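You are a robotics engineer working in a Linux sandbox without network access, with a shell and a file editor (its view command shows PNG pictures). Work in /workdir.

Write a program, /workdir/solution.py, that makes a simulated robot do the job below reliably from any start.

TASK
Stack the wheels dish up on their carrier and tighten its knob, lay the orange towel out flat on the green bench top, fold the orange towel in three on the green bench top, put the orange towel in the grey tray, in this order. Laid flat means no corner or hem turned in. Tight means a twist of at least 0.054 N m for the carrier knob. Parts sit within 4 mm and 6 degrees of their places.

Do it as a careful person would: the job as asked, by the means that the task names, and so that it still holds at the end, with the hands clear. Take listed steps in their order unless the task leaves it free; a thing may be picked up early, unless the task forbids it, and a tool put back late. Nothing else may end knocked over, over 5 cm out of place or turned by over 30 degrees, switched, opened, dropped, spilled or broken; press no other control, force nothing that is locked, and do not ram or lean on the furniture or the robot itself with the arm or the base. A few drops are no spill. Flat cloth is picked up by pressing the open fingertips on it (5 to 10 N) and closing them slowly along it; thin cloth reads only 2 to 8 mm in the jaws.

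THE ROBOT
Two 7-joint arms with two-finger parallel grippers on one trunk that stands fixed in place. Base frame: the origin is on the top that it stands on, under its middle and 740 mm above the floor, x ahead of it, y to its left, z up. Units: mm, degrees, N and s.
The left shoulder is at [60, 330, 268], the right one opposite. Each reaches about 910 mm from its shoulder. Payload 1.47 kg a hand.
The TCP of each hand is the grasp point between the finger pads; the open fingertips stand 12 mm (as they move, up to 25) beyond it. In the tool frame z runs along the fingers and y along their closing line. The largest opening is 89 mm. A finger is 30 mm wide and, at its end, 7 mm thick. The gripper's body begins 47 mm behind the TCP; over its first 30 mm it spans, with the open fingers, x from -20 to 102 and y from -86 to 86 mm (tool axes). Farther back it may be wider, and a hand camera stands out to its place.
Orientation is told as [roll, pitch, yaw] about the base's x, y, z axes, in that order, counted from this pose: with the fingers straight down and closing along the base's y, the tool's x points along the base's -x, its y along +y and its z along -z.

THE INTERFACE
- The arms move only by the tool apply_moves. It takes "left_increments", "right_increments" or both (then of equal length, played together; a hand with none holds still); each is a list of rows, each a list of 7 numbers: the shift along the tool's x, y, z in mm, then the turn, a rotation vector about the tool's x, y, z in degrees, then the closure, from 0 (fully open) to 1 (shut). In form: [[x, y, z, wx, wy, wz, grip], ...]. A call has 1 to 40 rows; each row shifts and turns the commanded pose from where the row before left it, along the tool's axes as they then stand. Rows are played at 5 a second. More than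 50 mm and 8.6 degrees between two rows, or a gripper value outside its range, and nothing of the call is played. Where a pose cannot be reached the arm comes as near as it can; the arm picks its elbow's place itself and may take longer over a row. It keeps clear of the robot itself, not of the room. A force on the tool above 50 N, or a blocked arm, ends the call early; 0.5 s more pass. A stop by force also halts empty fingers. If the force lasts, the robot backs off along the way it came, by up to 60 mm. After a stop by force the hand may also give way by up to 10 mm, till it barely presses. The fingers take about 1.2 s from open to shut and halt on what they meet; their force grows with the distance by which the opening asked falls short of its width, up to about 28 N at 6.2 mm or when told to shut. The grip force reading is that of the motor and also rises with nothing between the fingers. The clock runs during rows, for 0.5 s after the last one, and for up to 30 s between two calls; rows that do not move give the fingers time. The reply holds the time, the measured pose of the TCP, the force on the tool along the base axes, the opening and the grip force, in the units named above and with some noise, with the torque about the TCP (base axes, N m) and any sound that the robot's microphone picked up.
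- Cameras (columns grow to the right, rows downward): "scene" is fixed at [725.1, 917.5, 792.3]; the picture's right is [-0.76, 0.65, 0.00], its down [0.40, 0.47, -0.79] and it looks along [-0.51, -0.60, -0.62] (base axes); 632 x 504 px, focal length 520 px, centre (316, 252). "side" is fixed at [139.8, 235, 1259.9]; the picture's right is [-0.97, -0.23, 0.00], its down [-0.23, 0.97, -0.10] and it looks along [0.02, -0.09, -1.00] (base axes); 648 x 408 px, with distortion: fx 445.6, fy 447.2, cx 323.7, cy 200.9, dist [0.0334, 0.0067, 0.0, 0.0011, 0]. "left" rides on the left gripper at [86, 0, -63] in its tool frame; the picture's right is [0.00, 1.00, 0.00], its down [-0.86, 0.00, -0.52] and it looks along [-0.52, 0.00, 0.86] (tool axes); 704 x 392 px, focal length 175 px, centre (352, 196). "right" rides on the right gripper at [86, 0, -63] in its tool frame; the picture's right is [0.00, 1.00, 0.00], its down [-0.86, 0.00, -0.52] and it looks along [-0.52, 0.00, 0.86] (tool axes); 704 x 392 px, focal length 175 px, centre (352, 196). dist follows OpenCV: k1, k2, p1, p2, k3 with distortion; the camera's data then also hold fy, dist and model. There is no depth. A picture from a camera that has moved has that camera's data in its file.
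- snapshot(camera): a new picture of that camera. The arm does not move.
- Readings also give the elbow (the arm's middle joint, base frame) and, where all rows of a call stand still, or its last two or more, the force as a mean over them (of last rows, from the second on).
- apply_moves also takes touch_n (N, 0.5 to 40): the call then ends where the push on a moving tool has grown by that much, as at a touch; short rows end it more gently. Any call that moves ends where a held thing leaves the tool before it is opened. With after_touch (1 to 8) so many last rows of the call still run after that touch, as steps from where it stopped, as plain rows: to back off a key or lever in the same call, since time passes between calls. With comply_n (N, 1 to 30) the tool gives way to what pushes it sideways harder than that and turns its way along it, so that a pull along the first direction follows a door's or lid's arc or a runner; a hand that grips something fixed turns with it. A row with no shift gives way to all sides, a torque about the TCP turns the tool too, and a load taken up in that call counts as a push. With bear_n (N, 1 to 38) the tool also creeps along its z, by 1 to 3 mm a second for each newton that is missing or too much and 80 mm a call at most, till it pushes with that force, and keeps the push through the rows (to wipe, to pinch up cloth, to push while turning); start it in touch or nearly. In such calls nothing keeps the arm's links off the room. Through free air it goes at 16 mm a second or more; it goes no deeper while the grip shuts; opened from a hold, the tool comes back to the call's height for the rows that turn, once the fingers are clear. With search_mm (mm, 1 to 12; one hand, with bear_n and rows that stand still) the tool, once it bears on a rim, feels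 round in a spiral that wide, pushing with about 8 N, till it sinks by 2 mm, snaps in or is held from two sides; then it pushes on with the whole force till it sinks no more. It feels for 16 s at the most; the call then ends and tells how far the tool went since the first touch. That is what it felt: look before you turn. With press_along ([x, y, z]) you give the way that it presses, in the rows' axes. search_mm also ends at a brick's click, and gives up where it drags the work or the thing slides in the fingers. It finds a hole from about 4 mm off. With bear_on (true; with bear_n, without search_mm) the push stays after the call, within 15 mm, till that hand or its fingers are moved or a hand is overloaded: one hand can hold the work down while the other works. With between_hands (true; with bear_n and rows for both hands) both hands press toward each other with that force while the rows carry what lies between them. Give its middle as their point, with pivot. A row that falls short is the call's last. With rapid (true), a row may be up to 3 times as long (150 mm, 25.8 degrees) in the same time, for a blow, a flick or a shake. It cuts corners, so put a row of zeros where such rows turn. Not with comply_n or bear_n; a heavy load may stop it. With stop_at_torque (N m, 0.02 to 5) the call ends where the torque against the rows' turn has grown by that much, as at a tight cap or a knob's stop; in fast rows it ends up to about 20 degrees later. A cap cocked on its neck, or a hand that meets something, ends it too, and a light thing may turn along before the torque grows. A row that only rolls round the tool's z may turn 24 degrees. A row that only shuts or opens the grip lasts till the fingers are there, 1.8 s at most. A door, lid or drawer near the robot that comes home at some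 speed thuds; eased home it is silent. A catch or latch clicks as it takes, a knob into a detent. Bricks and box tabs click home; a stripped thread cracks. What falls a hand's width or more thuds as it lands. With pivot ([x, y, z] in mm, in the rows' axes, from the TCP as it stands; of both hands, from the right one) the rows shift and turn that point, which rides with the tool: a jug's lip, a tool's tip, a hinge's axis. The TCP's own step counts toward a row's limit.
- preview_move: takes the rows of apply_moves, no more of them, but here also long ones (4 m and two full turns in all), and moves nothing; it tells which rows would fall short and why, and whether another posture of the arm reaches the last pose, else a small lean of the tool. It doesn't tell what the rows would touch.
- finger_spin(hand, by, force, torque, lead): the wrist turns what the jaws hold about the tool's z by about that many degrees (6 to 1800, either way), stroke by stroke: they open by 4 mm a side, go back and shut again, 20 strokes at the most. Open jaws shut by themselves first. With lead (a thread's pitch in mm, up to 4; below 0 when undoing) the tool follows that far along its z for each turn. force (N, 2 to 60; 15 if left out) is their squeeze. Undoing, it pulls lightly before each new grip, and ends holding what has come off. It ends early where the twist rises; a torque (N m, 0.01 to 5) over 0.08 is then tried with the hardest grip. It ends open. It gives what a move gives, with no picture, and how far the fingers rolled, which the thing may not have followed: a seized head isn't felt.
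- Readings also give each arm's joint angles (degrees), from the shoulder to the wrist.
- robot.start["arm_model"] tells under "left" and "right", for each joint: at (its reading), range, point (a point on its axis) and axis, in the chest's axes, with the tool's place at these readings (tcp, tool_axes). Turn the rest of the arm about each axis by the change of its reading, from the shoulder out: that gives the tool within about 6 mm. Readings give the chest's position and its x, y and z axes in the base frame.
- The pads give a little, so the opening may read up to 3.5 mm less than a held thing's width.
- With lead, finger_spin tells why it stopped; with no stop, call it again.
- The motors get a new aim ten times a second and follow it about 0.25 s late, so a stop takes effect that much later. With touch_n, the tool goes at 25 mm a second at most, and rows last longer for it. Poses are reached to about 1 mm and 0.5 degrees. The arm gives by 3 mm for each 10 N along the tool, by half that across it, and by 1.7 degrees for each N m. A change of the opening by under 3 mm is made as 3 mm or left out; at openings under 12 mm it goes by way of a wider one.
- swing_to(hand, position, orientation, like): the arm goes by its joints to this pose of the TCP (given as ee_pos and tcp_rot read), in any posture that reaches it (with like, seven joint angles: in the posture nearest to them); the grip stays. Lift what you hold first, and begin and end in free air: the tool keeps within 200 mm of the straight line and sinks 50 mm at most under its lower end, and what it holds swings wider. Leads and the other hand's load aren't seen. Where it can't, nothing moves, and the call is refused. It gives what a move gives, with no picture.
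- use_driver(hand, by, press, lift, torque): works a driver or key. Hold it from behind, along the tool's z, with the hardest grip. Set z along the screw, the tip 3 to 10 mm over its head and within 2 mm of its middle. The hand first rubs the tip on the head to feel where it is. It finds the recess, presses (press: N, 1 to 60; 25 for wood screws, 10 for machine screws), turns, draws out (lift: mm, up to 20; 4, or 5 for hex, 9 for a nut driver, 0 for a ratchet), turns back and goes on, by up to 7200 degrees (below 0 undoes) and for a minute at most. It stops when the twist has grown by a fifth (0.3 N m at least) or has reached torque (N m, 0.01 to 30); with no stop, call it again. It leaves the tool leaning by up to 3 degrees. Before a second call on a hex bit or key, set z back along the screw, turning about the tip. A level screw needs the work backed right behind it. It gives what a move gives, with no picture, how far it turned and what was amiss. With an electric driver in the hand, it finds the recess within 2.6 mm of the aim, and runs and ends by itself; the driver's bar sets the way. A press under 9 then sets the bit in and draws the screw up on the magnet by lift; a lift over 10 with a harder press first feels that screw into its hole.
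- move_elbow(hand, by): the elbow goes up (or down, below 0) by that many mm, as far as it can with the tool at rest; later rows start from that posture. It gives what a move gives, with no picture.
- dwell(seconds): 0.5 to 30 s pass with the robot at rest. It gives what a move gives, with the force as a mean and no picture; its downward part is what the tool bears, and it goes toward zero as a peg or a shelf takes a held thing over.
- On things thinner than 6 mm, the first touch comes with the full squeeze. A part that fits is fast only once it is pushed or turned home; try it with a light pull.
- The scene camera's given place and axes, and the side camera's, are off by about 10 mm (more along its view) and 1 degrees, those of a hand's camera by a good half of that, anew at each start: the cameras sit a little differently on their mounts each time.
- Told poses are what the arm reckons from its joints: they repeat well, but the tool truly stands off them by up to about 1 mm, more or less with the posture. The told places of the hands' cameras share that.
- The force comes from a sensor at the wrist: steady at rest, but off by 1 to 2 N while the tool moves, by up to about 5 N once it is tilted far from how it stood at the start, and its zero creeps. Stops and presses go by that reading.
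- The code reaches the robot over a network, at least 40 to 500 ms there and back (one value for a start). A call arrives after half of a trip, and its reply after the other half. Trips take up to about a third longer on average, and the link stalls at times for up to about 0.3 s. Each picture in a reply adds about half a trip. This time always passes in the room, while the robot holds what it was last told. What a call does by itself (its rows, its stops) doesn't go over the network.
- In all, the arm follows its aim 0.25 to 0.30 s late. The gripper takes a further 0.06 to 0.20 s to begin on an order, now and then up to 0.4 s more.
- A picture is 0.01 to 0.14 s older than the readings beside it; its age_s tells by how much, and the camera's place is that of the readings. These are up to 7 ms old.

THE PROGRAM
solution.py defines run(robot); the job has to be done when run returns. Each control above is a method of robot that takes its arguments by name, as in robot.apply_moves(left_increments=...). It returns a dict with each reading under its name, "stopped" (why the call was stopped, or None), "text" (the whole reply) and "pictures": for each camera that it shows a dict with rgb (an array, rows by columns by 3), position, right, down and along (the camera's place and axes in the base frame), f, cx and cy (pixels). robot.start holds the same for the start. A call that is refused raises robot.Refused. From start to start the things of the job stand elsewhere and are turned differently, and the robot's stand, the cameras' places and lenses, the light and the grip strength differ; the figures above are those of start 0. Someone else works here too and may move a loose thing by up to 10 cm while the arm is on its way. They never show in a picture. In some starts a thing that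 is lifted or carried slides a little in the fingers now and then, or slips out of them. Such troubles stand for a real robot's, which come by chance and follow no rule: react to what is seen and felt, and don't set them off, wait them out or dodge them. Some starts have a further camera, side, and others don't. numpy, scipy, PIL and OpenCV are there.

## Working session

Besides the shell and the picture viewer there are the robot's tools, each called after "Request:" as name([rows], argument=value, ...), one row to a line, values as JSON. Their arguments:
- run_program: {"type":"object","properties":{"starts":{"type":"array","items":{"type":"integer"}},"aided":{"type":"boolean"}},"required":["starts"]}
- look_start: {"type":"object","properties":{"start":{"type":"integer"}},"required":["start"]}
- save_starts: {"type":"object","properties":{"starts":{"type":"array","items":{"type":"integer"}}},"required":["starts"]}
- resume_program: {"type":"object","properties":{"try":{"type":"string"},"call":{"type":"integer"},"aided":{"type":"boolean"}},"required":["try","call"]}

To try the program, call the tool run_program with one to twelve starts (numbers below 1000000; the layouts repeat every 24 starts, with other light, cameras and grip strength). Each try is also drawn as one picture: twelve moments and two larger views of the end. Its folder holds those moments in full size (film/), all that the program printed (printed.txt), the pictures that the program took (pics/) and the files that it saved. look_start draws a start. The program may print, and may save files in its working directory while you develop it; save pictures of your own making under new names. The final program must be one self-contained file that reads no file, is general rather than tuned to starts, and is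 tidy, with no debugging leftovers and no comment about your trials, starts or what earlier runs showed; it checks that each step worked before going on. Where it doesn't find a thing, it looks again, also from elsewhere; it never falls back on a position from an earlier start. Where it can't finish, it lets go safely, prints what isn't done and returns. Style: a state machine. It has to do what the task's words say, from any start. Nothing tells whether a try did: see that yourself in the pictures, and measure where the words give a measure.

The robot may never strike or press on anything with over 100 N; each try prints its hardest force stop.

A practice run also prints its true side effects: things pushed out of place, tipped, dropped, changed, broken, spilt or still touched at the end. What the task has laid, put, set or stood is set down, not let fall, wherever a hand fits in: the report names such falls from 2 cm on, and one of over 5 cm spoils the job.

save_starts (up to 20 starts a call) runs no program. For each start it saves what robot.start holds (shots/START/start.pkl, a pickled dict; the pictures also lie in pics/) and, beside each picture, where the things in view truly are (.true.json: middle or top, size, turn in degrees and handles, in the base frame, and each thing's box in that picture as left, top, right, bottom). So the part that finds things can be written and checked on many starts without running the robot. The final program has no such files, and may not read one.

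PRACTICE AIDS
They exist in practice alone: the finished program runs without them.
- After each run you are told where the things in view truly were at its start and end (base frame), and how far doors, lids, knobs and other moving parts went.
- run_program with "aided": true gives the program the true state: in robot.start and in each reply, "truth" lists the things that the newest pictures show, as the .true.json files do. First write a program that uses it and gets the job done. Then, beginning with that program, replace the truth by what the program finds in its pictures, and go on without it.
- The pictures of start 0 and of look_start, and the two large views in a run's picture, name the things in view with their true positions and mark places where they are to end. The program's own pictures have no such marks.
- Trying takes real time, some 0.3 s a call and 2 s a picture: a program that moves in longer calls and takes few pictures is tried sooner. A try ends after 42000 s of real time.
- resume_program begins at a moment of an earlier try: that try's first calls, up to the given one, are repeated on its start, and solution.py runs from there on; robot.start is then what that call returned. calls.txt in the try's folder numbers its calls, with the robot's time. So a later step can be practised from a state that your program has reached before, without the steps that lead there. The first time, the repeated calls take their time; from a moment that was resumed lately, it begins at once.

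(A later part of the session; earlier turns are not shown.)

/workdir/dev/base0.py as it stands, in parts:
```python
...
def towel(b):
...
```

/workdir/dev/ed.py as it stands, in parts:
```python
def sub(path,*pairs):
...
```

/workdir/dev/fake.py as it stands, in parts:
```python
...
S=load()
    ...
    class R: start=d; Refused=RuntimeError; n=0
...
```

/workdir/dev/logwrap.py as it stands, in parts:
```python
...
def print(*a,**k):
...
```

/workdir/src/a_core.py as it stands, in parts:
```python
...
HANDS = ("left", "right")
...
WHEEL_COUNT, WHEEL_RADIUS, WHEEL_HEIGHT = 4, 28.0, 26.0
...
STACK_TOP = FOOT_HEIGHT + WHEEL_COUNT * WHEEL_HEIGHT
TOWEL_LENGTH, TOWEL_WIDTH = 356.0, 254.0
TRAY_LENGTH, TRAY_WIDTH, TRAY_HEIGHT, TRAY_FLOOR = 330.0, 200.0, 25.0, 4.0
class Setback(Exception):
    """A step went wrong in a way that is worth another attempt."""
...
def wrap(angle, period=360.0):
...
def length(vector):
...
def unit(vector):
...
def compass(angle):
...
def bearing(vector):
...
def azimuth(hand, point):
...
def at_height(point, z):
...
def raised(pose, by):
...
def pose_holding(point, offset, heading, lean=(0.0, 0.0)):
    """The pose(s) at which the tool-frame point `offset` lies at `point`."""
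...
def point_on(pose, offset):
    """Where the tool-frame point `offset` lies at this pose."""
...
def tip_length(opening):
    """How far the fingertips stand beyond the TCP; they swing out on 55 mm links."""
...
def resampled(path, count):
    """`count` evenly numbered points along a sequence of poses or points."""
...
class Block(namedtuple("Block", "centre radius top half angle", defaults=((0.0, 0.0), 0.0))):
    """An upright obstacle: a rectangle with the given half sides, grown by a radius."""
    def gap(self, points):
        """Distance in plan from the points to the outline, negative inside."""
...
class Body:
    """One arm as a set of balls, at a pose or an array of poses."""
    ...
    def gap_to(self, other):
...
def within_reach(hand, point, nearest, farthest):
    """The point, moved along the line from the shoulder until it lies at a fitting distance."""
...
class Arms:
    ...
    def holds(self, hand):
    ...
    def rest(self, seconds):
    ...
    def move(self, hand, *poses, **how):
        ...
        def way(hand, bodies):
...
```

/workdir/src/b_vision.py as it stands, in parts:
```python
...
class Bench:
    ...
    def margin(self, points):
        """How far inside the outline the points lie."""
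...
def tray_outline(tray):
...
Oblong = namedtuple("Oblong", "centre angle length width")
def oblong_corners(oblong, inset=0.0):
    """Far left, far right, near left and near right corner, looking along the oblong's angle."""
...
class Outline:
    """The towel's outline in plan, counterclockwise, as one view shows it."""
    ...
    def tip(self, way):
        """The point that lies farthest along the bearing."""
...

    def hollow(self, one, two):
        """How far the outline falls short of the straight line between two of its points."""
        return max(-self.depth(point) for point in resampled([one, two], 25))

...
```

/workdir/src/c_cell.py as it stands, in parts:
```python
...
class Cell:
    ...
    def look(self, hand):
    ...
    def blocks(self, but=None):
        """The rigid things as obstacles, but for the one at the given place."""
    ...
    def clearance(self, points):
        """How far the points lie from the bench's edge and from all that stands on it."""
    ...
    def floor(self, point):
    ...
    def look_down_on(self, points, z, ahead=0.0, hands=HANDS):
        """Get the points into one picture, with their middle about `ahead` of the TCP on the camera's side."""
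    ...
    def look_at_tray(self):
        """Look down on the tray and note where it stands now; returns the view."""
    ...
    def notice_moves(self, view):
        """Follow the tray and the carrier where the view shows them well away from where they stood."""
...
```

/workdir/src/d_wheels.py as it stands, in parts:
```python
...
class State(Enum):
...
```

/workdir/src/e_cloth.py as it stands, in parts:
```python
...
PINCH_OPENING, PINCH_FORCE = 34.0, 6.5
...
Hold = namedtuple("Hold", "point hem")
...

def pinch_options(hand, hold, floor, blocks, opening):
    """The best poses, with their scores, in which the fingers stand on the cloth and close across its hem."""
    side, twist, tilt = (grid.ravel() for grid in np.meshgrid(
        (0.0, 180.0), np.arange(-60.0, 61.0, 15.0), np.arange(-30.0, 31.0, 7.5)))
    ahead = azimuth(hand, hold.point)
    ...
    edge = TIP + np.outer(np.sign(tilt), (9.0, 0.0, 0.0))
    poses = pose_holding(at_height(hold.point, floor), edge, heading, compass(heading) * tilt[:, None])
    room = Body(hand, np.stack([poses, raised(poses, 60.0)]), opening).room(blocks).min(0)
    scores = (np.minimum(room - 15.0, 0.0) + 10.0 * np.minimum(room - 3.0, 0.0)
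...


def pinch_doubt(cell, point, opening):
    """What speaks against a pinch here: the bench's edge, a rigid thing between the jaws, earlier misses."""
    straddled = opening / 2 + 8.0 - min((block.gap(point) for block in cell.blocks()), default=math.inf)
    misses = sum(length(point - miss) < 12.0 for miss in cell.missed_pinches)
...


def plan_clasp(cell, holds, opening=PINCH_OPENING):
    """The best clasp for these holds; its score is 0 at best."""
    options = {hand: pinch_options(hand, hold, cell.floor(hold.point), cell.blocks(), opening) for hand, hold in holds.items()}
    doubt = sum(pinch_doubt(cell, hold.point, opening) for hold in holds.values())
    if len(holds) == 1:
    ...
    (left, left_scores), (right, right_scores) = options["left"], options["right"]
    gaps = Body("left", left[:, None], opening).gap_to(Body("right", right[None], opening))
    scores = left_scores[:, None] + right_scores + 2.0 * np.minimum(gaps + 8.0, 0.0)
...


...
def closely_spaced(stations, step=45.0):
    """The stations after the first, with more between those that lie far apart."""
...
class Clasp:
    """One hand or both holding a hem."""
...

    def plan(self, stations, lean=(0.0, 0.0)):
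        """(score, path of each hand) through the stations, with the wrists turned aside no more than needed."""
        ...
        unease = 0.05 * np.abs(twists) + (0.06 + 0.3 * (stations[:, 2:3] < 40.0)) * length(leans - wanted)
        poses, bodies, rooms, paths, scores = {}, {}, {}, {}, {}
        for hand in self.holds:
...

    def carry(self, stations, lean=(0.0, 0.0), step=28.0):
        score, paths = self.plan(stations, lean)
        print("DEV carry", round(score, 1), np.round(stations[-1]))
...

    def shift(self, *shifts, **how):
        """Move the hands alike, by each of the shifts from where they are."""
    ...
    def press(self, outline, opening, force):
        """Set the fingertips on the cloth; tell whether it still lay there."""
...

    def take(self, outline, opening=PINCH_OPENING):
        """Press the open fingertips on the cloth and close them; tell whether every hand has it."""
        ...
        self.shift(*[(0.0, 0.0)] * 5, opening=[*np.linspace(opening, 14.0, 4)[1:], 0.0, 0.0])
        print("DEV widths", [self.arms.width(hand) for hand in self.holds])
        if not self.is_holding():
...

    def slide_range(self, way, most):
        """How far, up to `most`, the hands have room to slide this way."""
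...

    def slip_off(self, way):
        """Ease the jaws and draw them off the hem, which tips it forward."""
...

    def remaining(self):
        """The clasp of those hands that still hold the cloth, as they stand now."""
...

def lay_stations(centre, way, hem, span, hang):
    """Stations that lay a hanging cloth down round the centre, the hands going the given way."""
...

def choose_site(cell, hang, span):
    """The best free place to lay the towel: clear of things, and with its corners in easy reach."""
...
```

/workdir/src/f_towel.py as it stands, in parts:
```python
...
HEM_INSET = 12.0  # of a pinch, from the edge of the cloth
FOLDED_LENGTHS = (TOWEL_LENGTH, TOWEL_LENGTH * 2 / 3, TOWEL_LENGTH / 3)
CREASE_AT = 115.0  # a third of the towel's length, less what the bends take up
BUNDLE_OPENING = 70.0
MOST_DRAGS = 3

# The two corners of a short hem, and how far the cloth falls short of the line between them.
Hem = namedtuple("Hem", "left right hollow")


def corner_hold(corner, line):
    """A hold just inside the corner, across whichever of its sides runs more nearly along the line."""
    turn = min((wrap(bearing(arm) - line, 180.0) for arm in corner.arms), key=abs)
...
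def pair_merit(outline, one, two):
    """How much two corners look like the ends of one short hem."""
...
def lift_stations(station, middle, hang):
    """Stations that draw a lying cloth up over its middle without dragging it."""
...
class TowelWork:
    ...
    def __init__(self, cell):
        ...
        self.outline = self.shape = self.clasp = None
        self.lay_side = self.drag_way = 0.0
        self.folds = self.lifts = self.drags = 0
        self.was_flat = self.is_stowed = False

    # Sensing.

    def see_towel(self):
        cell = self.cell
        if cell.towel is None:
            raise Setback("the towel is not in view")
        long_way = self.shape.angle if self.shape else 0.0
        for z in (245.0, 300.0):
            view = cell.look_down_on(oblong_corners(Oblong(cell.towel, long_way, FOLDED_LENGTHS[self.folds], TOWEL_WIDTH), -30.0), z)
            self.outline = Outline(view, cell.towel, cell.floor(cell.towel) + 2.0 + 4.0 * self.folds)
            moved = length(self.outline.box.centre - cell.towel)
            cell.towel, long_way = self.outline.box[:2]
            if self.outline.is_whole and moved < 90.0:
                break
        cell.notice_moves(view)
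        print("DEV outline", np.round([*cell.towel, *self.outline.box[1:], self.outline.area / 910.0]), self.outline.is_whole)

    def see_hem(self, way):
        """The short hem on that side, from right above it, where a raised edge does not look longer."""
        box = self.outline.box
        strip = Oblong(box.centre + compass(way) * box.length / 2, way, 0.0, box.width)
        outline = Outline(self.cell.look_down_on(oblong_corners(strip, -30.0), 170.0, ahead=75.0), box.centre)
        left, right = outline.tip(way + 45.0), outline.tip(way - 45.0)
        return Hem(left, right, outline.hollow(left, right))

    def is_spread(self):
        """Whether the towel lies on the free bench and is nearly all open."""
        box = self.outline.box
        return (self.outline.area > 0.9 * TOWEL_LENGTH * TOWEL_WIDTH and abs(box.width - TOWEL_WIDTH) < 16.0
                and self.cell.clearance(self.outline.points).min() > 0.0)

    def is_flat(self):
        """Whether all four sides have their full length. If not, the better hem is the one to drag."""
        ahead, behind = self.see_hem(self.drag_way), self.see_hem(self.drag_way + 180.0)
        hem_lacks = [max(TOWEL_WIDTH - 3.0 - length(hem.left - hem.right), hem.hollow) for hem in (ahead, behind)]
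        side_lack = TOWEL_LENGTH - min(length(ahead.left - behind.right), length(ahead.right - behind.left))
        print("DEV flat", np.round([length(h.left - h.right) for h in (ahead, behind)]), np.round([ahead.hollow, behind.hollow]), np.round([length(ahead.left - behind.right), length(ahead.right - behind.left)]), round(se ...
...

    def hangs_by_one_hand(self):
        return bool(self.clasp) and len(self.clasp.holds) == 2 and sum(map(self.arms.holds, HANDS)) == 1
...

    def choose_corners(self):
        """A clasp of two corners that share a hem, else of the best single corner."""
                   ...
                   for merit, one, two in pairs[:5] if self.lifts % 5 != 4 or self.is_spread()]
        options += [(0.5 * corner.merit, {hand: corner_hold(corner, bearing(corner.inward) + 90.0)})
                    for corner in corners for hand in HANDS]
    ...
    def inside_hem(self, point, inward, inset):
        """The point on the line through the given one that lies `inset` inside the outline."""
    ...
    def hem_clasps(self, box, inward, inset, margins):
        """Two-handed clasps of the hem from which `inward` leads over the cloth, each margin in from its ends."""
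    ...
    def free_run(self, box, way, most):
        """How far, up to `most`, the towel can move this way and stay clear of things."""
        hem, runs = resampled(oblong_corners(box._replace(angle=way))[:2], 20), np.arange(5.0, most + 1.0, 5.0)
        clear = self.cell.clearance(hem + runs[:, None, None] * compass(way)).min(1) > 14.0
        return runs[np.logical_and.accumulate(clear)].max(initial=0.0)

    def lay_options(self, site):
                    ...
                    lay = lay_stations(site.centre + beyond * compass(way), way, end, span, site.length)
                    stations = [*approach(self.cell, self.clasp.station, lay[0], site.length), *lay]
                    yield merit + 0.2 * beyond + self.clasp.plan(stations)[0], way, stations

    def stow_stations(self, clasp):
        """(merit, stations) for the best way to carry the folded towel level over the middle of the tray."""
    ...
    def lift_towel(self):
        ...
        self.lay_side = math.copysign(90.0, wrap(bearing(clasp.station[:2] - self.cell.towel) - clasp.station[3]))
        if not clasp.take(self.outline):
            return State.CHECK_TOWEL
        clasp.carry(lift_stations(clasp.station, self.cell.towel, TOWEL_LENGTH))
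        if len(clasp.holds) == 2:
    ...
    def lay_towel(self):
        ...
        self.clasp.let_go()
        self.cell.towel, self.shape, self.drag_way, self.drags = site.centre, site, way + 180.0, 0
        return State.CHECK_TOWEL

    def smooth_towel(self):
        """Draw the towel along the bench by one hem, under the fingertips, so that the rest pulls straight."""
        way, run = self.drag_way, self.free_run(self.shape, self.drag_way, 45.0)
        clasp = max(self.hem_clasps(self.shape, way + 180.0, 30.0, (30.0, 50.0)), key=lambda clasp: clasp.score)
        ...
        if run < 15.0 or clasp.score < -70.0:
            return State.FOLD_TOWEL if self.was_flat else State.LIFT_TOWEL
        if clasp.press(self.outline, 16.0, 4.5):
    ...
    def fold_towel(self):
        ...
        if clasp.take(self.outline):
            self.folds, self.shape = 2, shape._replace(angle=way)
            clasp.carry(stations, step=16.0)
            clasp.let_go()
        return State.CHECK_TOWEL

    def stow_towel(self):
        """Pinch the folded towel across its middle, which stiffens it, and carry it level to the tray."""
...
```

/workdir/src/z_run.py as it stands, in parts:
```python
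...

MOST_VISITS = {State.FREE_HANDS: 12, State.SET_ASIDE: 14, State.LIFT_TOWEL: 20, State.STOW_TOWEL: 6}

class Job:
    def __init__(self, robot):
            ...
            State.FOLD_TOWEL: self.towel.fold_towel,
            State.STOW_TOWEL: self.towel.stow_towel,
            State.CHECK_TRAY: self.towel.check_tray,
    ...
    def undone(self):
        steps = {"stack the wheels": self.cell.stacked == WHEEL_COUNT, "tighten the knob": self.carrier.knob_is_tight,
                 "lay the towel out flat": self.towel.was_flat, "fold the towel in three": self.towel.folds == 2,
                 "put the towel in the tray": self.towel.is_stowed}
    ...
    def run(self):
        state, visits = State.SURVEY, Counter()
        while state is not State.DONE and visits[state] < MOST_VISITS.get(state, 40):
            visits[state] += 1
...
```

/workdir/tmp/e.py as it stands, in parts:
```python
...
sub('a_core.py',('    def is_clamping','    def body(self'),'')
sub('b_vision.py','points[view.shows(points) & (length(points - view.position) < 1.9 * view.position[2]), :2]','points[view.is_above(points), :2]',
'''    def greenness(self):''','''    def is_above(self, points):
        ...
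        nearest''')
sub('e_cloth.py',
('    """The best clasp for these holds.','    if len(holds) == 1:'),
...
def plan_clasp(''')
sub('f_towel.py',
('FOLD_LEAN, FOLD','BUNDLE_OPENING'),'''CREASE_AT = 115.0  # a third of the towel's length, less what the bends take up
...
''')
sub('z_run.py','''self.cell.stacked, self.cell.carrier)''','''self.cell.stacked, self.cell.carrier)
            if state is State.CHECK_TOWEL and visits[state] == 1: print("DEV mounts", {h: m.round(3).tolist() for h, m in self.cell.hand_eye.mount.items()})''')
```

```bash
cd /workdir && cat dev/ed.py dev/dry.py dev/dryall.sh dev/logwrap.py; ls dev; grep -n "class State" -A22 src/d_wheels.py
```

```text
def sub(path,*pairs):
    p='/workdir/src/'+path; s=open(p).read()
    for a,b in zip(pairs[::2],pairs[1::2]):
        if isinstance(a,tuple):
            i=s.index(a[0]); j=s.index(a[1],i+1) if a[1] else len(s); s=s[:i]+b+s[j:]
        else:
            assert s.count(a)==1,(s.count(a),a); s=s.replace(a,b)
    open(p,'w').write(s)
import sys; sys.path.insert(0,'/workdir/dev')
from fakebot import *
S.FOLD_LEAN=float(os.environ.get('LEAN',S.FOLD_LEAN))
KEEP={k:v for k,v in vars(S.TowelWork).items() if callable(v)}
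V=json.load(open('/workdir/tmp/towelviews.json'))
for st in map(int,sys.argv[2:]):
    if 'X' in os.environ:
        for k,v in KEEP.items(): setattr(S.TowelWork,k,v)
        os.environ['ST']=str(st); S._os=os; exec(open(os.environ['X']).read(),S.__dict__)
    c=truth_cell(st); c.wheels=[]; c.knob=None; c.stacked=4; F=Fake(c,c.robot.start); c.robot=c.arms.robot=F; T=S.TowelWork(c); log=[]
    S.print=(lambda *a:print(*a)) if sys.argv[1]=='v' else (lambda *a:log.append(a[1]) if a[0]=='DEV carry' else log.append('D%d/%d'%a[2:]) if a[0]=='DEV drag' else log.append('F%d/%d/%d'%a[1:4]) if a[0]=='DEV fold' else log.append(a[1]) if a[0]=='DEV side' else None)
    F.poly=S.Outline(S.View(pic(V[str(st)])),c.towel).points if str(st) in V else np.array([t for t in c.truth if 'towel' in t['name']][0]['corners'])[:,:2]
    state=S.State.CHECK_TOWEL; R=lambda o:S.oblong_corners(o,1.5)[[0,2,3,1]]; t0=time.time()
    for k in range(40):
        F.state=state.name
        try: new=getattr(T,state.name.lower())()
        except S.Setback as e:
            print(st,state.name,e); tb=e.__traceback__
            while tb.tb_next: tb=tb.tb_next
            L=tb.tb_frame.f_locals
            if 'late' in L:
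                print('WHY',c.arms.aim,L['goals'],{h:round(v[0]) for h,v in L['late'].items()},{h:round(v[0]) for h,v in L.get('early',{}).items()})
                for h,v in {**L['late'],**L.get('early',{})}.items(): b=S.Body(h,v[1],L['wide'][h]); print(h,b.room(c.blocks()).round(),b.gap_to(L['now'][S.OTHER[h]]).round())
            break
        if state.name=='LAY_TOWEL': F.poly=R(S.choose_site(c,357.,255.))
        if state.name=='FOLD_TOWEL': b=T.shape; F.poly=R(b._replace(centre=b.centre+S.compass(b.angle)*59.5*(1 if T.folds==1 else -1),length=S.FOLDED_LENGTHS[T.folds]))
        if state.name=='STOW_TOWEL': F.poly=R(S.Oblong(c.tray.centre,c.tray.angle,255,119))
        state=new
        if state.name=='DONE': break
    print(st,state.name,k,'calls',F.n,'elbows',getattr(F,'el',0),'t %.0f cpu %.0f'%(F.t,time.time()-t0),' '.join(map(str,log)),F.warn or '',flush=True)
#!/bin/bash
cd /workdir
(timeout 550 python3 dev/dry.py q 0 1 2 3 4 5 6 7 8 9 > tmp/d1.txt 2>&1 &  timeout 550 python3 dev/dry.py q 10 11 12 13 14 15 16 17 18 19 > tmp/d2.txt 2>&1; wait); cat tmp/d1.txt tmp/d2.txt | sed 's/_TOWEL//g' | cut -c1-260

import os as _os, json as _json, time as _time, builtins as _b
_t0=_time.time()
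def print(*a,**k):
    with open('log.txt','a') as f: _b.print(*a,**k,file=f)
class _Logged:
    def __init__(s,r): s._r=r; s.start=r.start; s.Refused=r.Refused; s.truth=r.start.get('truth'); s.n=0; s._w('start',{},r.start)
    def _w(s,name,kw,r):
        if r.get('truth'): s.truth=r['truth']
        with open('calls.json','a') as f: f.write(_json.dumps(dict(n=s.n,name=name,kw=kw,wall=round(_time.time()-_t0,1),r={k:v for k,v in r.items() if k!='pictures'}),default=lambda o:o.tolist())+'\n')
    def __getattr__(s,name):
        fn=getattr(s._r,name)
        def call(**kw):
            s.n+=1; r=fn(**kw); s._w(name,kw,r); return r
        return call
_run=run
def run(robot):
    try: _run(_Logged(robot))
    except Exception:
        import traceback; print(traceback.format_exc()); raise
at.py
base0.py
brief.py
build.sh
corner.py
devlib.py
dry.py
dryall.sh
dryx.py
e1.py
e2.py
e3.py
ear.py
ed.py
fake.py
fakebot.py
logwrap.py
mont.py
mounts.json
ops.py
pinch.py
plan.py
resume.py
short.py
show.py
spin.py
story.py
stowpics.py
tops.py
x6.py
x7.py
x8.py
x9.py
xb.sh
xv.sh
zoom.py
5:class State(Enum):
6-    SURVEY = auto()
7-    CHECK_CARRIER = auto()
8-    PICK_PART = auto()
9-    SET_ASIDE = auto()
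10-    BRING_OVER_ROD = auto()
11-    THREAD_WHEEL = auto()
12-    START_KNOB = auto()
13-    TIGHTEN_KNOB = auto()
14-    CHECK_TOWEL = auto()
15-    LIFT_TOWEL = auto()
16-    LAY_TOWEL = auto()
17-    SMOOTH_TOWEL = auto()
18-    FOLD_TOWEL = auto()
19-    STOW_TOWEL = auto()
20-    CHECK_TRAY = auto()
21-    FREE_HANDS = auto()
22-    DONE = auto()
23-
24-
25-# A kind of part: its size, where its middle lies in the jaws, and how wide they open round it.
26-Part = namedtuple("Part", "name radius height offset opening mask")
27-WHEEL = Part("wheel", WHEEL_RADIUS, WHEEL_HEIGHT, (-1.0, 0.0, 18.5), OPEN, View.hub_mask)
```

```bash
cd /workdir && cp -r src tmp/src_before_scoop && cat > tmp/e1.py <<'EOF'
import sys; sys.path.insert(0,'/workdir/dev')
from ed import sub
sub('d_wheels.py',"    STOW_TOWEL = auto()\n","    SCOOP_TOWEL = auto()\n    STOW_TOWEL = auto()\n")
sub('e_cloth.py',
("    def plan(self, stations, lean","        poses, bodies, rooms, paths"),
'''    def plan(self, stations):
        """(score, path of each hand) through the stations, with the wrists turned aside no more than needed."""
        stations = closely_spaced([self.station, *stations])
        steps, twists, leans = np.arange(len(stations)), self.WRISTS[:, 0], self.WRISTS[:, 1:]
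        unease = 0.05 * np.abs(twists) + (0.06 + 0.3 * (stations[:, 2:3] < 40.0)) * length(leans)
''',
'''    def carry(self, stations, lean=(0.0, 0.0), step=28.0):
        score, paths = self.plan(stations, lean)''','''    def carry(self, stations, step=28.0):
        score, paths = self.plan(stations)''',
("    def take(self, outline, opening=PINCH","        print(\"DEV widths\""),
'''    def take(self, outline):
        """Press the open fingertips on the cloth and close them; tell whether every hand has it."""
        if not self.press(outline, PINCH_OPENING, PINCH_FORCE):
            return False
        self.shift(*[(0.0, 0.0)] * 5, opening=[*np.linspace(PINCH_OPENING, 14.0, 4)[1:], 0.0, 0.0])
''',
("    def slip_off(","    def remaining("),"",
("def lay_stations(","def choose_site("),
'''class Scoop(Clasp):
    """One hand taking all layers at the end of a folded strip: the inner finger pins them down, and the
    outer one sweeps in along the bench from beyond their edge."""

    WRISTS = Clasp.WRISTS[Clasp.WRISTS[:, 0] == 0.0]
    ALL_LAYERS = (5.6, 10.4)  # in the jaws; with more, a loop props them and the lower layers fall out

    def __init__(self, cell, hand, edge, end, side, twist, opening):
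        """`end` is the bearing from the strip to its `edge`; `side` tells which finger is the inner one."""
        self.hand, self.side, self.opening, outward = hand, side, opening, compass(end + twist)
        beyond = edge + (4.0 + 15.0 * abs(compass(twist)[1])) * compass(end)
        pin = at_height(beyond - opening * outward, cell.floor(edge) + 3.0)
        self.free_length = TOWEL_WIDTH - (edge - pin[:2]) @ compass(end)
        heading = azimuth(hand, pin) + wrap(end + twist - 90.0 * side - azimuth(hand, pin))
        pose = pose_holding(pin, self.inner_tip(opening), heading, self.dip(opening) * outward)
        room = Body(hand, np.stack([pose, raised(pose, 60.0)]), opening).room(cell.blocks()).min()
        score = min(room - 15.0, 0.0) + 10.0 * min(room - 3.0, cell.bench.margin(beyond) - 18.0, 0.0)
        super().__init__(cell, {hand: Hold(pose[:2], end)}, {hand: pose}, score)
        self.station[:3] = pin

    def inner_tip(self, opening):
        return 0.0, self.side * opening / 2, tip_length(opening)

    @staticmethod
    def dip(opening):
        """The lean that keeps the outer fingertip on the bench while the inner one stands on the layers."""
        return min(math.degrees(4.0 / (opening + 7.0)), 8.0)

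    def sweep(self, openings):
        """Move the jaws through these openings with the inner fingertip at rest."""
        aim, now = self.arms.aim[self.hand], max(self.arms.opening[self.hand], 7.0)
        pin, outward = point_on(aim, self.inner_tip(now)), compass(aim[3] + 90.0 * self.side)
        poses = [pose_holding(pin, self.inner_tip(width), aim[3], aim[4:] + (self.dip(width) - self.dip(now)) * outward)
                 for width in np.maximum(openings, 7.0)]
        self.arms.move(self.hand, *poses, opening=openings)

    def is_holding(self):
        return self.arms.holds(self.hand) and self.ALL_LAYERS[0] < self.arms.width(self.hand) < self.ALL_LAYERS[1]

    def take(self, outline):
        if not self.press(outline, self.opening, 7.0):
            return False
        self.sweep([*np.arange(self.opening - 4.0, 13.0, -4.0), 0.0, 0.0])
        self.poses = {self.hand: self.arms.aim[self.hand]}
        print("DEV scoop", self.arms.width(self.hand))
        if not self.is_holding():
            self.let_go(self.opening + 8.0)
        return self.is_holding()

    def let_go(self, opening=48.0):
        """Sweep the gathered end out flat again and lift the fingers off."""
        self.sweep([*np.arange(16.0, opening, 8.0), opening])
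        self.shift((0.0, 0.0, 70.0), step=25.0)


def lay_stations(centre, way, hem, span, hang, gathered=27.0, drag=24.0):
    """Stations that lay a hanging cloth down round the centre, the hands going the given way.

    So much of its length is `gathered` in the jaws, and by `drag` it is drawn along once it lies.
    """
    profile = np.array([(0.0, 1.08, drag + 36.0), (0.0, 1.01, drag + 30.0), (0.21, 0.9, drag), (0.36, 0.8, drag), (0.6, 0.6, drag),
                        (0.78, 0.42, drag), (0.93, 0.18, drag), (1.0, 0.06, 24.0), (1.0, 0.012, 0.0)])
    laid, hanging, still_to_drag = profile.T
    places = centre + np.outer(laid * (hang - gathered) - still_to_drag - hang / 2, compass(way))
    return np.column_stack([places, hanging * (hang - gathered), np.broadcast_to((hem, span), places.shape)])


def approach(clasp, start, goal, hang):
    """Stations that bring a hanging cloth from one station to above another, clear of tray and carrier."""
    stations = resampled([start, goal], 9)
    if len(clasp.holds) == 1:
        stations[1:-1, :2] = [within_reach(*clasp.holds, station, 290.0, math.inf) for station in stations[1:-1]]
    near = min(Block(station[:2], 0.0, 0.0, (station[4] / 2 + 45.0, 45.0), station[3]).gap(clasp.cell.carrier) for station in stations)
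    stations[1:-1, 2] = hang + (STACK_TOP if near < WHEEL_RADIUS else TRAY_HEIGHT)
    return [np.array([*start[:2], stations[1, 2] / 2 + start[2] / 2, *start[3:]]), *stations[1:-1:2]]


''',
"def plan_clasp(cell, holds, opening=PINCH_OPENING):","def plan_clasp(cell, holds):",
"def pinch_options(hand, hold, floor, blocks, opening):","def pinch_options(hand, hold, floor, blocks):",
"raised(poses, 60.0)]), opening).room(blocks).min(0)","raised(poses, 60.0)]), PINCH_OPENING).room(blocks).min(0)",
"def pinch_doubt(cell, point, opening):","def pinch_doubt(cell, point):",
"straddled = opening / 2","straddled = PINCH_OPENING / 2",
"cell.blocks(), opening) for hand, hold","cell.blocks()) for hand, hold",
"pinch_doubt(cell, hold.point, opening)","pinch_doubt(cell, hold.point)",
'Body("left", left[:, None], opening).gap_to(Body("right", right[None], opening))','Body("left", left[:, None], PINCH_OPENING).gap_to(Body("right", right[None], PINCH_OPENING))',
)
sub('b_vision.py',
'''    def hollow(self''','''    def bluntness(self, way):
        """How far the tip along this diagonal falls short of the square corner that its two sides would make."""
        near = self.points[length(self.points - self.tip(way)) < 60.0] - self.tip(way)
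        return sum((near @ compass(way + turn)).max() for turn in (-45.0, 45.0)) / math.sqrt(2.0)

    def hollow(self''')
EOF
python3 tmp/e1.py && cat dev/fakebot.py | head -80
```

```text
"""kinematic dry run of the towel states (no physics): catches coding errors and reach trouble"""
import sys,time; sys.path.insert(0,'/workdir/dev')
from fake import *
from scipy.spatial.transform import Rotation as Rot
class Fake:
    Refused=RuntimeError; state=""
    def __init__(s,c,start):
        s.c=c; s.start=start; s.n=0; s.t=0; s.L=c.arms.linkage; s.q={h:np.array(start[h+'_joint angles'],float) for h in S.HANDS}
        s.p={h:c.arms.aim[h][:3].copy() for h in S.HANDS}; s.R={h:S.axes_of(c.arms.aim[h]) for h in S.HANDS}; s.w={h:88.9 for h in S.HANDS}; s.warn=set()
        s.rng={h:np.array(start['arm_model'][h]['range']) for h in S.HANDS}
    def ik(s,h,null=0):
        for k in range(4):
            P,A,t,R=s.L[h].frames(s.q[h]); e=np.r_[s.p[h]-t,Rot.from_matrix(s.R[h]@R.T).as_rotvec()]; J=np.vstack([np.cross(A,t-P).T,A.T]); Ji=np.linalg.pinv(J)
            g=np.r_[np.cross(A[:3],P[3]-P[:3])[:,2],0,0,0,0]; d=(np.eye(7)-Ji@J)@g
            s.q[h]+=np.degrees(Ji@e).clip(-30,30)+null*np.clip(d/20,-2,2)
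        if np.linalg.norm(e[:3])>5: s.warn.add(f'{h} unreachable {s.state}')
        for j in np.flatnonzero((s.q[h]<s.rng[h][:,0])|(s.q[h]>s.rng[h][:,1])): s.warn.add(f'{h} joint{j+1} {s.state}')
    def reply(s,stop=None):
        s.n+=1; r=dict(stopped=stop,clock=round(s.t))
        for h in S.HANDS:
            r.update({h+'_ee_pos':list(s.p[h]),h+'_tcp_rot':Rot.from_matrix(s.R[h]*[-1,1,-1]).as_euler('xyz',degrees=True),h+'_gripper_width':max(s.w[h],2.),h+'_contact_force':[0,0,6. if s.p[h][2]<45 else 0],h+'_joint angles':list(s.q[h])})
        return r
    def move_elbow(s,hand,by):
        for k in range(15): s.ik(hand,1)
        s.el=getattr(s,'el',0)+1; return s.reply()
    def swing_to(s,hand,position,orientation,like):
        s.q[hand]=np.array(like,float); s.p[hand]=np.array(position); s.R[hand]=Rot.from_euler('xyz',orientation,degrees=True).as_matrix()*[-1,1,-1]
        w=set(s.warn)
        for k in range(4): s.ik(hand)
        s.warn=w|{'swing '+s.state}; return s.reply()
    def apply_moves(s,**k):
        rows={h:k[h+'_increments'] for h in S.HANDS if h+'_increments' in k}; n=len(next(iter(rows.values()))); s.t+=.8; f=3 if k.get('rapid') else 1
        for i in range(n):
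            s.t+=.2
            for h,r in rows.items():
                r=np.array(r[i]); assert np.linalg.norm(r[:3])<=50*f and np.linalg.norm(r[3:6])<=8.6*f,r
                s.p[h]+=s.R[h]@r[:3]; s.R[h]=s.R[h]@Rot.from_rotvec(r[3:6],degrees=True).as_matrix(); s.w[h]=88.9*(1-r[6]); s.ik(h)
            if k.get('touch_n')==2 and np.linalg.norm(s.p['left']-s.p['right'])>230: return s.reply('force')
        return s.reply()
    def snapshot(s,camera):
        if camera=='scene': return
        s.n+=1; R=s.R[camera]; d=dict(position=s.p[camera]+R@[86,0,-63],right=R[:,1],down=R@[-.856,0,-.517],along=R@[-.517,0,.856],f=175,cx=352,cy=196,rgb=np.zeros((392,704,3),np.uint8))
        v=S.View(d); im=d['rgb']; im[:]=(110,160,120); t=s.c.tray
        for P,z,col in((S.oblong_corners(S.Oblong(t.centre,t.angle,330,200))[[0,2,3,1]],25,(120,120,120)),(s.poly,2,(190,80,40))):
            cv2.fillPoly(im,[(v.project(np.c_[P,np.full(len(P),z)])*16).astype(np.int32)],col,cv2.LINE_AA,4)
        return dict(pictures={camera:d})
```

```bash
cd /workdir && cat > tmp/e2.py <<'EOF'
import sys; sys.path.insert(0,'/workdir/dev')
from ed import sub
sub('e_cloth.py',
("    def sweep(self, openings):","    def is_holding(self):\n        return self.arms.holds(self.hand)"),
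'''    def sweep(self, openings, lean=(0.0, 0.0)):
        """Move the jaws through these openings with the inner fingertip at rest."""
        aim = self.arms.aim[self.hand]
        pin, outward = point_on(aim, self.inner_tip(max(self.arms.opening[self.hand], 7.0))), compass(aim[3] + 90.0 * self.side)
        poses = [pose_holding(pin, self.inner_tip(width), aim[3], lean + self.dip(width) * outward) for width in np.maximum(openings, 7.0)]
        self.arms.move(self.hand, *poses, opening=openings)

''',
'''    def let_go(self, opening=48.0):''','''    def let_go(self, opening=48.0, lean=(0.0, 0.0)):''',
'''8.0), opening])
        self.shift((0.0, 0.0, 70.0), step=25.0)''','''8.0), opening], lean)
        self.shift((0.0, 0.0, 70.0), step=25.0)''',
'''        self.poses = {self.hand: self.arms.aim[self.hand]}
        print("DEV scoop", self.arms.width(self.hand))
        if not self.is_holding():
''','''        shut = self.poses[self.hand] = self.arms.aim[self.hand]
        print("DEV scoop", self.arms.width(self.hand))
        if self.is_holding():
            self.shift((*(-15.0 * compass(self.station[3])), 55.0), step=16.0)
            print("DEV scoop", self.arms.width(self.hand))
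        if not self.is_holding():
            self.arms.move(self.hand, raised(shut, 2.0), step=16.0)
''',
'''    def take(self, outline):
        if not self.press(outline, self.opening''','''    def take(self, outline):
        """Scoop the end up and lift it a little; put it back unless all its layers come along."""
        if not self.press(outline, self.opening''',
"self.free_length = TOWEL_WIDTH - (edge","self.gathered = (edge",
)
sub('f_towel.py',
("FOLDED_LENGTHS =","def corner_hold"),
'''CREASE_AT = 115.0  # a third of the towel's length, less what the bends take up
STRIP_HANG = 240.0  # of the folded towel, held by one end
SCOOPS = ((20.0, 56.0), (-20.0, 66.0), (-25.0, 52.0), (30.0, 70.0), (10.0, 62.0))  # twist and opening, tried in turn
MOST_DRAGS = 4

# The two corners of a short hem, and by how many mm it misses lying flat (below 0 where it does).
Hem = namedtuple("Hem", "left right flaw")


''',
("        self.lay_side = self.drag_way = 0.0","    def hangs_by_one_hand"),
'''        self.lay_side = self.drag_way = 0.0
        self.lifts = self.drags = self.scoops = 0
        self.spreads = []  # how much of the towel lay open at each lift by two corners
        self.tail = np.zeros(2)  # the direction of the hem that was laid down first
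        self.was_flat = self.is_pleated = self.is_stowed = False

    # Sensing.

    def see_towel(self):
        cell = self.cell
        if cell.towel is None:
            raise Setback("the towel is not in view")
        long_way = self.shape.angle if self.shape else 0.0
        size = (TOWEL_WIDTH, TOWEL_LENGTH / 3) if self.is_pleated else (TOWEL_LENGTH, TOWEL_WIDTH)
        for z in (245.0, 300.0):
            view = cell.look_down_on(oblong_corners(Oblong(cell.towel, long_way, *size), -30.0), z)
            self.outline = Outline(view, cell.towel, cell.floor(cell.towel) + (6.0 if self.is_pleated else 2.0))
            moved = length(self.outline.box.centre - cell.towel)
            cell.towel, long_way = self.outline.box[:2]
            if self.outline.is_whole and moved < 90.0:
                break
        self.shape = self.outline.box
        cell.notice_moves(view)
        print("DEV outline", np.round([*cell.towel, *self.outline.box[1:], self.outline.area / 910.0]), self.outline.is_whole)

    def see_hem(self, way):
        """The short hem on that side, from right above it, where a raised edge does not look longer."""
        box = self.shape
        strip = Oblong(box.centre + compass(way) * box.length / 2, way, 0.0, box.width)
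        outline = Outline(self.cell.look_down_on(oblong_corners(strip, -30.0), 170.0, ahead=75.0), box.centre)
        left, right = outline.tip(way + 45.0), outline.tip(way - 45.0)
        flaws = (TOWEL_WIDTH - 14.0 - length(left - right), outline.hollow(left, right) - 7.0,
                 outline.bluntness(way + 45.0) - 8.5, outline.bluntness(way - 45.0) - 8.5,
                 -3.0 - self.cell.clearance(resampled([left, right], 20)).min())
        print("DEV hem", round(way), np.round(flaws))
        return Hem(left, right, max(flaws))

    def spread(self):
        """The share of the towel's area that its outline covers."""
        return self.outline.area / (TOWEL_LENGTH * TOWEL_WIDTH)

    def is_spread(self):
        """Whether the towel is nearly all open, and nearly all on the free bench."""
        return (self.spread() > 0.85 and abs(self.shape.width - TOWEL_WIDTH) < 24.0
                and self.cell.clearance(self.outline.points).min() > -25.0)

    def is_flat(self):
        """Whether all four sides are full and all four corners square. If not, the worse hem is to trail."""
        ahead, behind = self.see_hem(self.drag_way), self.see_hem(self.drag_way + 180.0)
        side_flaw = TOWEL_LENGTH - 14.0 - min(length(ahead.left - behind.right), length(ahead.right - behind.left))
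        print("DEV flat", np.round([length(ahead.left - behind.right), length(ahead.right - behind.left)]), round(max(ahead.flaw, behind.flaw, side_flaw), 1))
        if ahead.flaw > max(behind.flaw, 0.0):
            self.drag_way += 180.0
        return max(ahead.flaw, behind.flaw, side_flaw) < max(self.lifts - 8, 0)

    def is_folded(self, slack):
        """Whether the outline is that of the towel folded in three."""
        box = self.outline.box
        print("DEV shape", np.round(box[2:]), round(self.outline.area / (box.length * box.width), 3))
        return (max(abs(box.length - TOWEL_WIDTH), abs(box.width - TOWEL_LENGTH / 3)) < slack
                and self.outline.area > (box.length - slack / 2) * (box.width - slack / 2))

''',
("    def choose_corners(self):","        options += [(0.5 * corner.merit"),
'''    def is_stuck(self):
        """Whether lifting by two corners has stopped opening the towel any further."""
        patience = 2 if self.spread() < 0.7 else 6
        return len(self.spreads) > patience and max(self.spreads[-patience:]) < max(self.spreads[:-patience]) + 0.03

    def choose_corners(self):
        """A clasp of two corners that share a hem, best not the one held last, else of the best single corner."""
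        cell, corners = self.cell, self.outline.corners()
        pairs = sorted(((pair_merit(self.outline, one, two) + 0.2 * self.tail @ unit(one.point + two.point - 2 * cell.towel), one, two)
                        for one, two in product(corners, corners)
                        if length(one.point - two.point) > 140.0 and abs(bearing(one.point - two.point) - 90.0) < 89.0),
                       key=lambda pair: -pair[0])
        options = [(merit, {"left": corner_hold(one, bearing(one.point - two.point)),
                            "right": corner_hold(two, bearing(one.point - two.point))})
                   for merit, one, two in pairs[:5] if not self.is_stuck()]
''',
'''        clear = self.cell.clearance(hem + runs[:, None, None] * compass(way)).min(1) > 14.0
''','''        least = min(14.0, self.cell.clearance(hem).min() - 3.0)
        clear = self.cell.clearance(hem + runs[:, None, None] * compass(way)).min(1) > least
''',
"approach(self.cell, self.clasp.station","approach(self.clasp, self.clasp.station",
("    def stow_stations(","        if not clasp.take(self.outline):\n            return State.CHECK_TOWEL\n        clasp.carry(lift"),
'''    def drag_option(self, way):
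        """(run, clasp) for drawing the towel along this way by the hem on that side."""
        clasp = max(self.hem_clasps(self.shape, way + 180.0, 30.0, (30.0, 50.0)), key=lambda clasp: clasp.score)
        return clasp.slide_range(way, self.free_run(self.shape, way, 45.0)) * (clasp.score > -70.0), clasp

    def stow_option(self, scoop, start, way):
        """(merit, stations to the tray, stations into it) for laying the hanging strip down along this way.

        Its tail is drawn over the tray's rim, which keeps it from tucking under.
        """
        cell, ahead = self.cell, azimuth(scoop.hand, self.cell.tray.centre) - scoop.to_hem[scoop.hand]
        lay = lay_stations(cell.tray.centre - 2.0 * compass(way), way, ahead + wrap(way - ahead), 0.0, TOWEL_WIDTH, scoop.gathered, 56.0)
        lay[:, 2] += np.where(lay[:, 2] > 20.0, TRAY_HEIGHT, TRAY_FLOOR + 2.5)
        there = [*approach(scoop, start, lay[0], STRIP_HANG), raised(lay[0], 20.0)]
        cramped = 0.1 * max(-cell.bench.margin(lay[0]), 0.0) + 0.5 * max(110.0 - length(lay[0, :2] - cell.carrier), 0.0)
        return scoop.plan([start, *there, *lay])[0] - cramped - 0.02 * abs(lay[0, 3] - start[3]), there, lay

    def stow_way(self, scoop):
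        """(merit, way) of the better direction in which to lay the strip into the tray."""
        start, angle = lift_stations(scoop.station, self.shape.centre, STRIP_HANG)[-1], self.cell.tray.angle
        return max((self.stow_option(scoop, start, way)[0], way) for way in (angle, angle + 180.0))

    # States.

    def check_towel(self):
        self.see_towel()
        self.is_pleated = self.is_pleated and self.is_folded(24.0 if self.scoops else 17.0)
        if self.is_pleated:
            return State.SCOOP_TOWEL
        self.drag_way += wrap(self.shape.angle - self.drag_way, 180.0)
        self.was_flat = self.is_spread() and self.is_flat()
        if self.was_flat and self.drags:
            return State.FOLD_TOWEL
        return State.SMOOTH_TOWEL if self.is_spread() and self.drags < MOST_DRAGS else State.LIFT_TOWEL

    def lift_towel(self):
        """Lift the towel by its corners and let it hang out."""
        self.spreads.append(self.spread())
        clasp = self.clasp = self.choose_corners()
        self.lifts += 1
        self.spreads *= len(clasp.holds) == 2
        self.lay_side = math.copysign(90.0, wrap(bearing(clasp.station[:2] - self.cell.towel) - clasp.station[3]))
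''',
'''        self.cell.towel, self.shape, self.drag_way, self.drags = site.centre, site, way + 180.0, 0
''','''        self.cell.towel, self.shape, self.tail = site.centre, site, compass(way + 180.0)
        self.drag_way, self.drags = way + 180.0, 0
''',
("        way, run = self.drag_way, self.free_run","            return State.FOLD_TOWEL if self.was_flat"),
'''        way = self.drag_way
        run, clasp = self.drag_option(way)
        if run < 25.0 and not self.was_flat and self.drag_option(way + 180.0)[0] > run:
            way += 180.0
            run, clasp = self.drag_option(way)
        print("DEV drag", round(way), run, round(clasp.score))
        if run < 15.0:
''',
'''            self.folds, self.shape = 2, shape._replace(angle=way)
            clasp.carry(stations, step=16.0)
            clasp.let_go()
''','''            clasp.carry(stations, step=16.0)
            clasp.let_go()
            self.cell.towel = shape.centre + compass(way) * TOWEL_LENGTH / 3
            self.shape, self.is_pleated, self.scoops = shape._replace(angle=way + 90.0), True, 0
''',
("    def stow_towel(self):",None),
'''    def scoop_towel(self):
        """Take the folded towel by one end and let it hang."""
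        cell, shape = self.cell, self.shape
        if not self.scoops:
            cell.look_at_tray()
        edges = {end: self.inside_hem(shape.centre + compass(end) * shape.length / 2, end + 180.0, 0.0)
                 for end in (shape.angle, shape.angle + 180.0)}
        scoops = [Scoop(cell, hand, edges[end], end, side, *SCOOPS[self.scoops % len(SCOOPS)])
                  for hand, end, side in product(HANDS, edges, (-1.0, 1.0))]
        scoop = self.clasp = max(scoops, key=lambda scoop: scoop.score + self.stow_way(scoop)[0])
        print("DEV stow", scoop.hand, round(scoop.station[3]), round(scoop.score), np.round(self.stow_way(scoop)))
        self.scoops += 1
        if not scoop.take(self.outline):
            return State.CHECK_TOWEL
        low, *high = lift_stations(scoop.station, shape.centre, STRIP_HANG)
        scoop.station = raised(low, 20.0)
        scoop.carry(high, step=24.0)
        if not scoop.is_holding():
            raise Setback("a layer of the towel slipped out")
        return State.STOW_TOWEL

    def stow_towel(self):
        """Bring the hanging strip to the tray, see that the tray is still there, and lay the strip into it."""
        cell, scoop = self.cell, self.clasp
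        way = self.stow_way(scoop)[1]
        scoop.carry(self.stow_option(scoop, scoop.station, way)[1])
        cell.notice_moves(cell.look(scoop.hand))
        way += wrap(cell.tray.angle - way, 180.0)
        scoop.carry(self.stow_option(scoop, scoop.station, way)[2], step=20.0)
        scoop.let_go(lean=scoop.poses[scoop.hand][4:])
        cell.towel = cell.tray.centre
        return State.CHECK_TRAY

    def check_tray(self):
        cell = self.cell
        self.outline = Outline(cell.look_at_tray(), cell.towel, TRAY_FLOOR + 6.0)
        self.is_stowed = self.is_folded(30.0) and tray_outline(cell.tray).gap(self.outline.points).max() < -4.0
        print("DEV outline", np.round([*self.outline.box.centre, *self.outline.box[1:], self.outline.area / 910.0]), self.is_stowed)
        return State.DONE if self.is_stowed else State.CHECK_TOWEL
''')
sub('z_run.py',"State.LIFT_TOWEL: 20, State.STOW_TOWEL: 6","State.LIFT_TOWEL: 26, State.SCOOP_TOWEL: 16",
"MOST_VISITS.get(state, 40)","MOST_VISITS.get(state, 90 if state is State.CHECK_TOWEL else 40)",
"            State.STOW_TOWEL: self","            State.SCOOP_TOWEL: self.towel.scoop_towel,\n            State.STOW_TOWEL: self",
"self.towel.folds == 2","self.towel.is_pleated")
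EOF
python3 tmp/e2.py && dev/build.sh dev && python3 - <<'EOF'
p='/workdir/dev/dry.py'; s=open(p).read()
s=s.replace("S.FOLD_LEAN=float(os.environ.get('LEAN',S.FOLD_LEAN))\n","")
s=s.replace("b=T.shape; F.poly=R(b._replace(centre=b.centre+S.compass(b.angle)*59.5*(1 if T.folds==1 else -1),length=S.FOLDED_LENGTHS[T.folds]))","F.poly=R(S.Oblong(c.towel,T.shape.angle,258,119))")
s=s.replace("else log.append(a[1]) if a[0]=='DEV side'","else log.append('S'+' '.join(map(str,a[1:]))) if a[0]=='DEV stow' else log.append(a[1]) if a[0]=='DEV side'")
open(p,'w').write(s)
p='/workdir/dev/fakebot.py'; s=open(p).read()
s=s.replace("max(s.w[h],2.)","max(s.w[h],8. if s.state in('SCOOP_TOWEL','STOW_TOWEL') else 2.)")
open(p,'w').write(s)
EOF
nproc; dev/dryall.sh
```

```text
2078 solution.py
2
0 DONE 10 calls 64 elbows 5 t 120 cpu 18 -2.2 same -0.9 D45/-7 F10/0/203 -0.3 Sleft -80 0 [ -2. 207.] 0.0 -0.1 -0.1 
1 DONE 10 calls 73 elbows 9 t 132 cpu 17 -1.5 same -3.1 D15/-10 F-40/-3/203 -1.8 Sright 50 0 [-1.  8.] 0.0 -0.2 0.0 
2 DONE 10 calls 71 elbows 8 t 138 cpu 25 -3.5 same -1.5 D35/-8 F220/-8/212 -5.3 Sright -50 0 [ -3. 161.] 0.0 -0.1 0.0 
3 DONE 10 calls 61 elbows 3 t 126 cpu 29 -1.4 same -3.6 D45/0 F75/0/204 -0.7 Sright 165 0 [ -0. 159.] 0.0 0.0 0.0 
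4 DONE 9 calls 62 elbows 9 t 119 cpu 26 -3.8 same -3.4 D5/-14 F215/-13/213 -5.7 Sright -55 -157 [ -2. 185.] 0.0 0.0 0.0 
5 DONE 10 calls 61 elbows 2 t 135 cpu 28 0.0 same -11.5 D40/0 F50/-10/211 -1.4 Sleft -40 0 [ -1. -12.] 0.0 -0.1 -0.2 
6 DONE 10 calls 69 elbows 6 t 147 cpu 28 -2.5 same -1.4 D45/0 F220/-13/213 -2.9 Sright -50 0 [ -2. 194.] 0.0 0.0 0.0 
7 DONE 10 calls 59 elbows 2 t 116 cpu 30 -0.8 same -3.6 D35/0 F0/0/204 0.0 Sright -90 0 [ -1. 206.] 0.0 0.0 0.0 
8 DONE 10 calls 59 elbows 3 t 116 cpu 28 0.0 same -0.5 D40/-6 F0/0/203 0.0 Sright 90 0 [ -3. 172.] 0.0 0.0 -0.7 {'right joint4 STOW'}
9 DONE 10 calls 59 elbows 2 t 121 cpu 28 -1.6 same -3.7 D35/0 F0/0/203 0.0 Sright 90 0 [ -2. 167.] 0.0 0.0 -0.7 
10 DONE 10 calls 66 elbows 5 t 154 cpu 21 -1.4 same -3.3 D35/-13 F220/-10/211 -3.0 Sright -50 0 [ -2. 201.] 0.0 0.0 0.0 
11 DONE 10 calls 81 elbows 13 t 153 cpu 21 -2.2 same -16.0 D45/0 F145/-9/211 -4.4 Sright 55 0 [ -2. -22.] 0.0 -0.7 0.0 
12 DONE 10 calls 65 elbows 6 t 132 cpu 26 -0.2 same -2.9 D45/-3 F115/0/205 -0.3 Sright 205 0 [ -0. 195.] 0.0 0.0 0.0 
13 DONE 10 calls 69 elbows 6 t 129 cpu 25 -2.9 same -2.0 D35/0 F-40/-10/213 -0.9 Sright 50 0 [ -1. -11.] 0.0 -0.2 -0.3 
14 DONE 10 calls 70 elbows 7 t 137 cpu 25 -1.1 same -3.5 D15/-6 F-45/-3/204 -2.3 Sright 45 0 [ -2. -27.] 0.0 -0.3 -0.1 
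15 DONE 10 calls 71 elbows 8 t 126 cpu 24 -1.9 same -0.5 D40/-6 F0/0/203 -0.2 Sright 90 0 [-2. 16.] 0.0 -0.3 -0.2 {'right joint1 FOLD', 'right joint3 FOLD', 'right joint3 SCOOP', 'right joint3 STOW', 'right joint3 CHECK', 'right joint1 CHECK', 'right joint1 ST
16 DONE 10 calls 64 elbows 4 t 131 cpu 26 -1.2 same -0.7 D40/-14 F180/0/205 -3.1 Sleft 270 0 [ -5. 184.] 0.0 -0.8 -2.2 {'swing SCOOP'}
17 DONE 10 calls 58 elbows 2 t 113 cpu 30 -0.1 same -4.4 D15/0 F185/0/204 -1.1 Sleft 95 0 [ -4. 186.] 0.0 -0.4 -0.5 
18 DONE 10 calls 70 elbows 8 t 118 cpu 28 -2.4 same -4.2 D45/-16 F185/0/204 -2.5 Sright 95 -24 [ -2. 184.] 0.0 0.0 0.0 {'right joint4 STOW', 'swing SCOOP'}
19 DONE 9 calls 64 elbows 11 t 119 cpu 27 -0.7 same -1.7 D10/-13 F145/-13/212 -3.4 Sright 55 -25 [ -3. 185.] 0.0 -0.1 -1.5 
```

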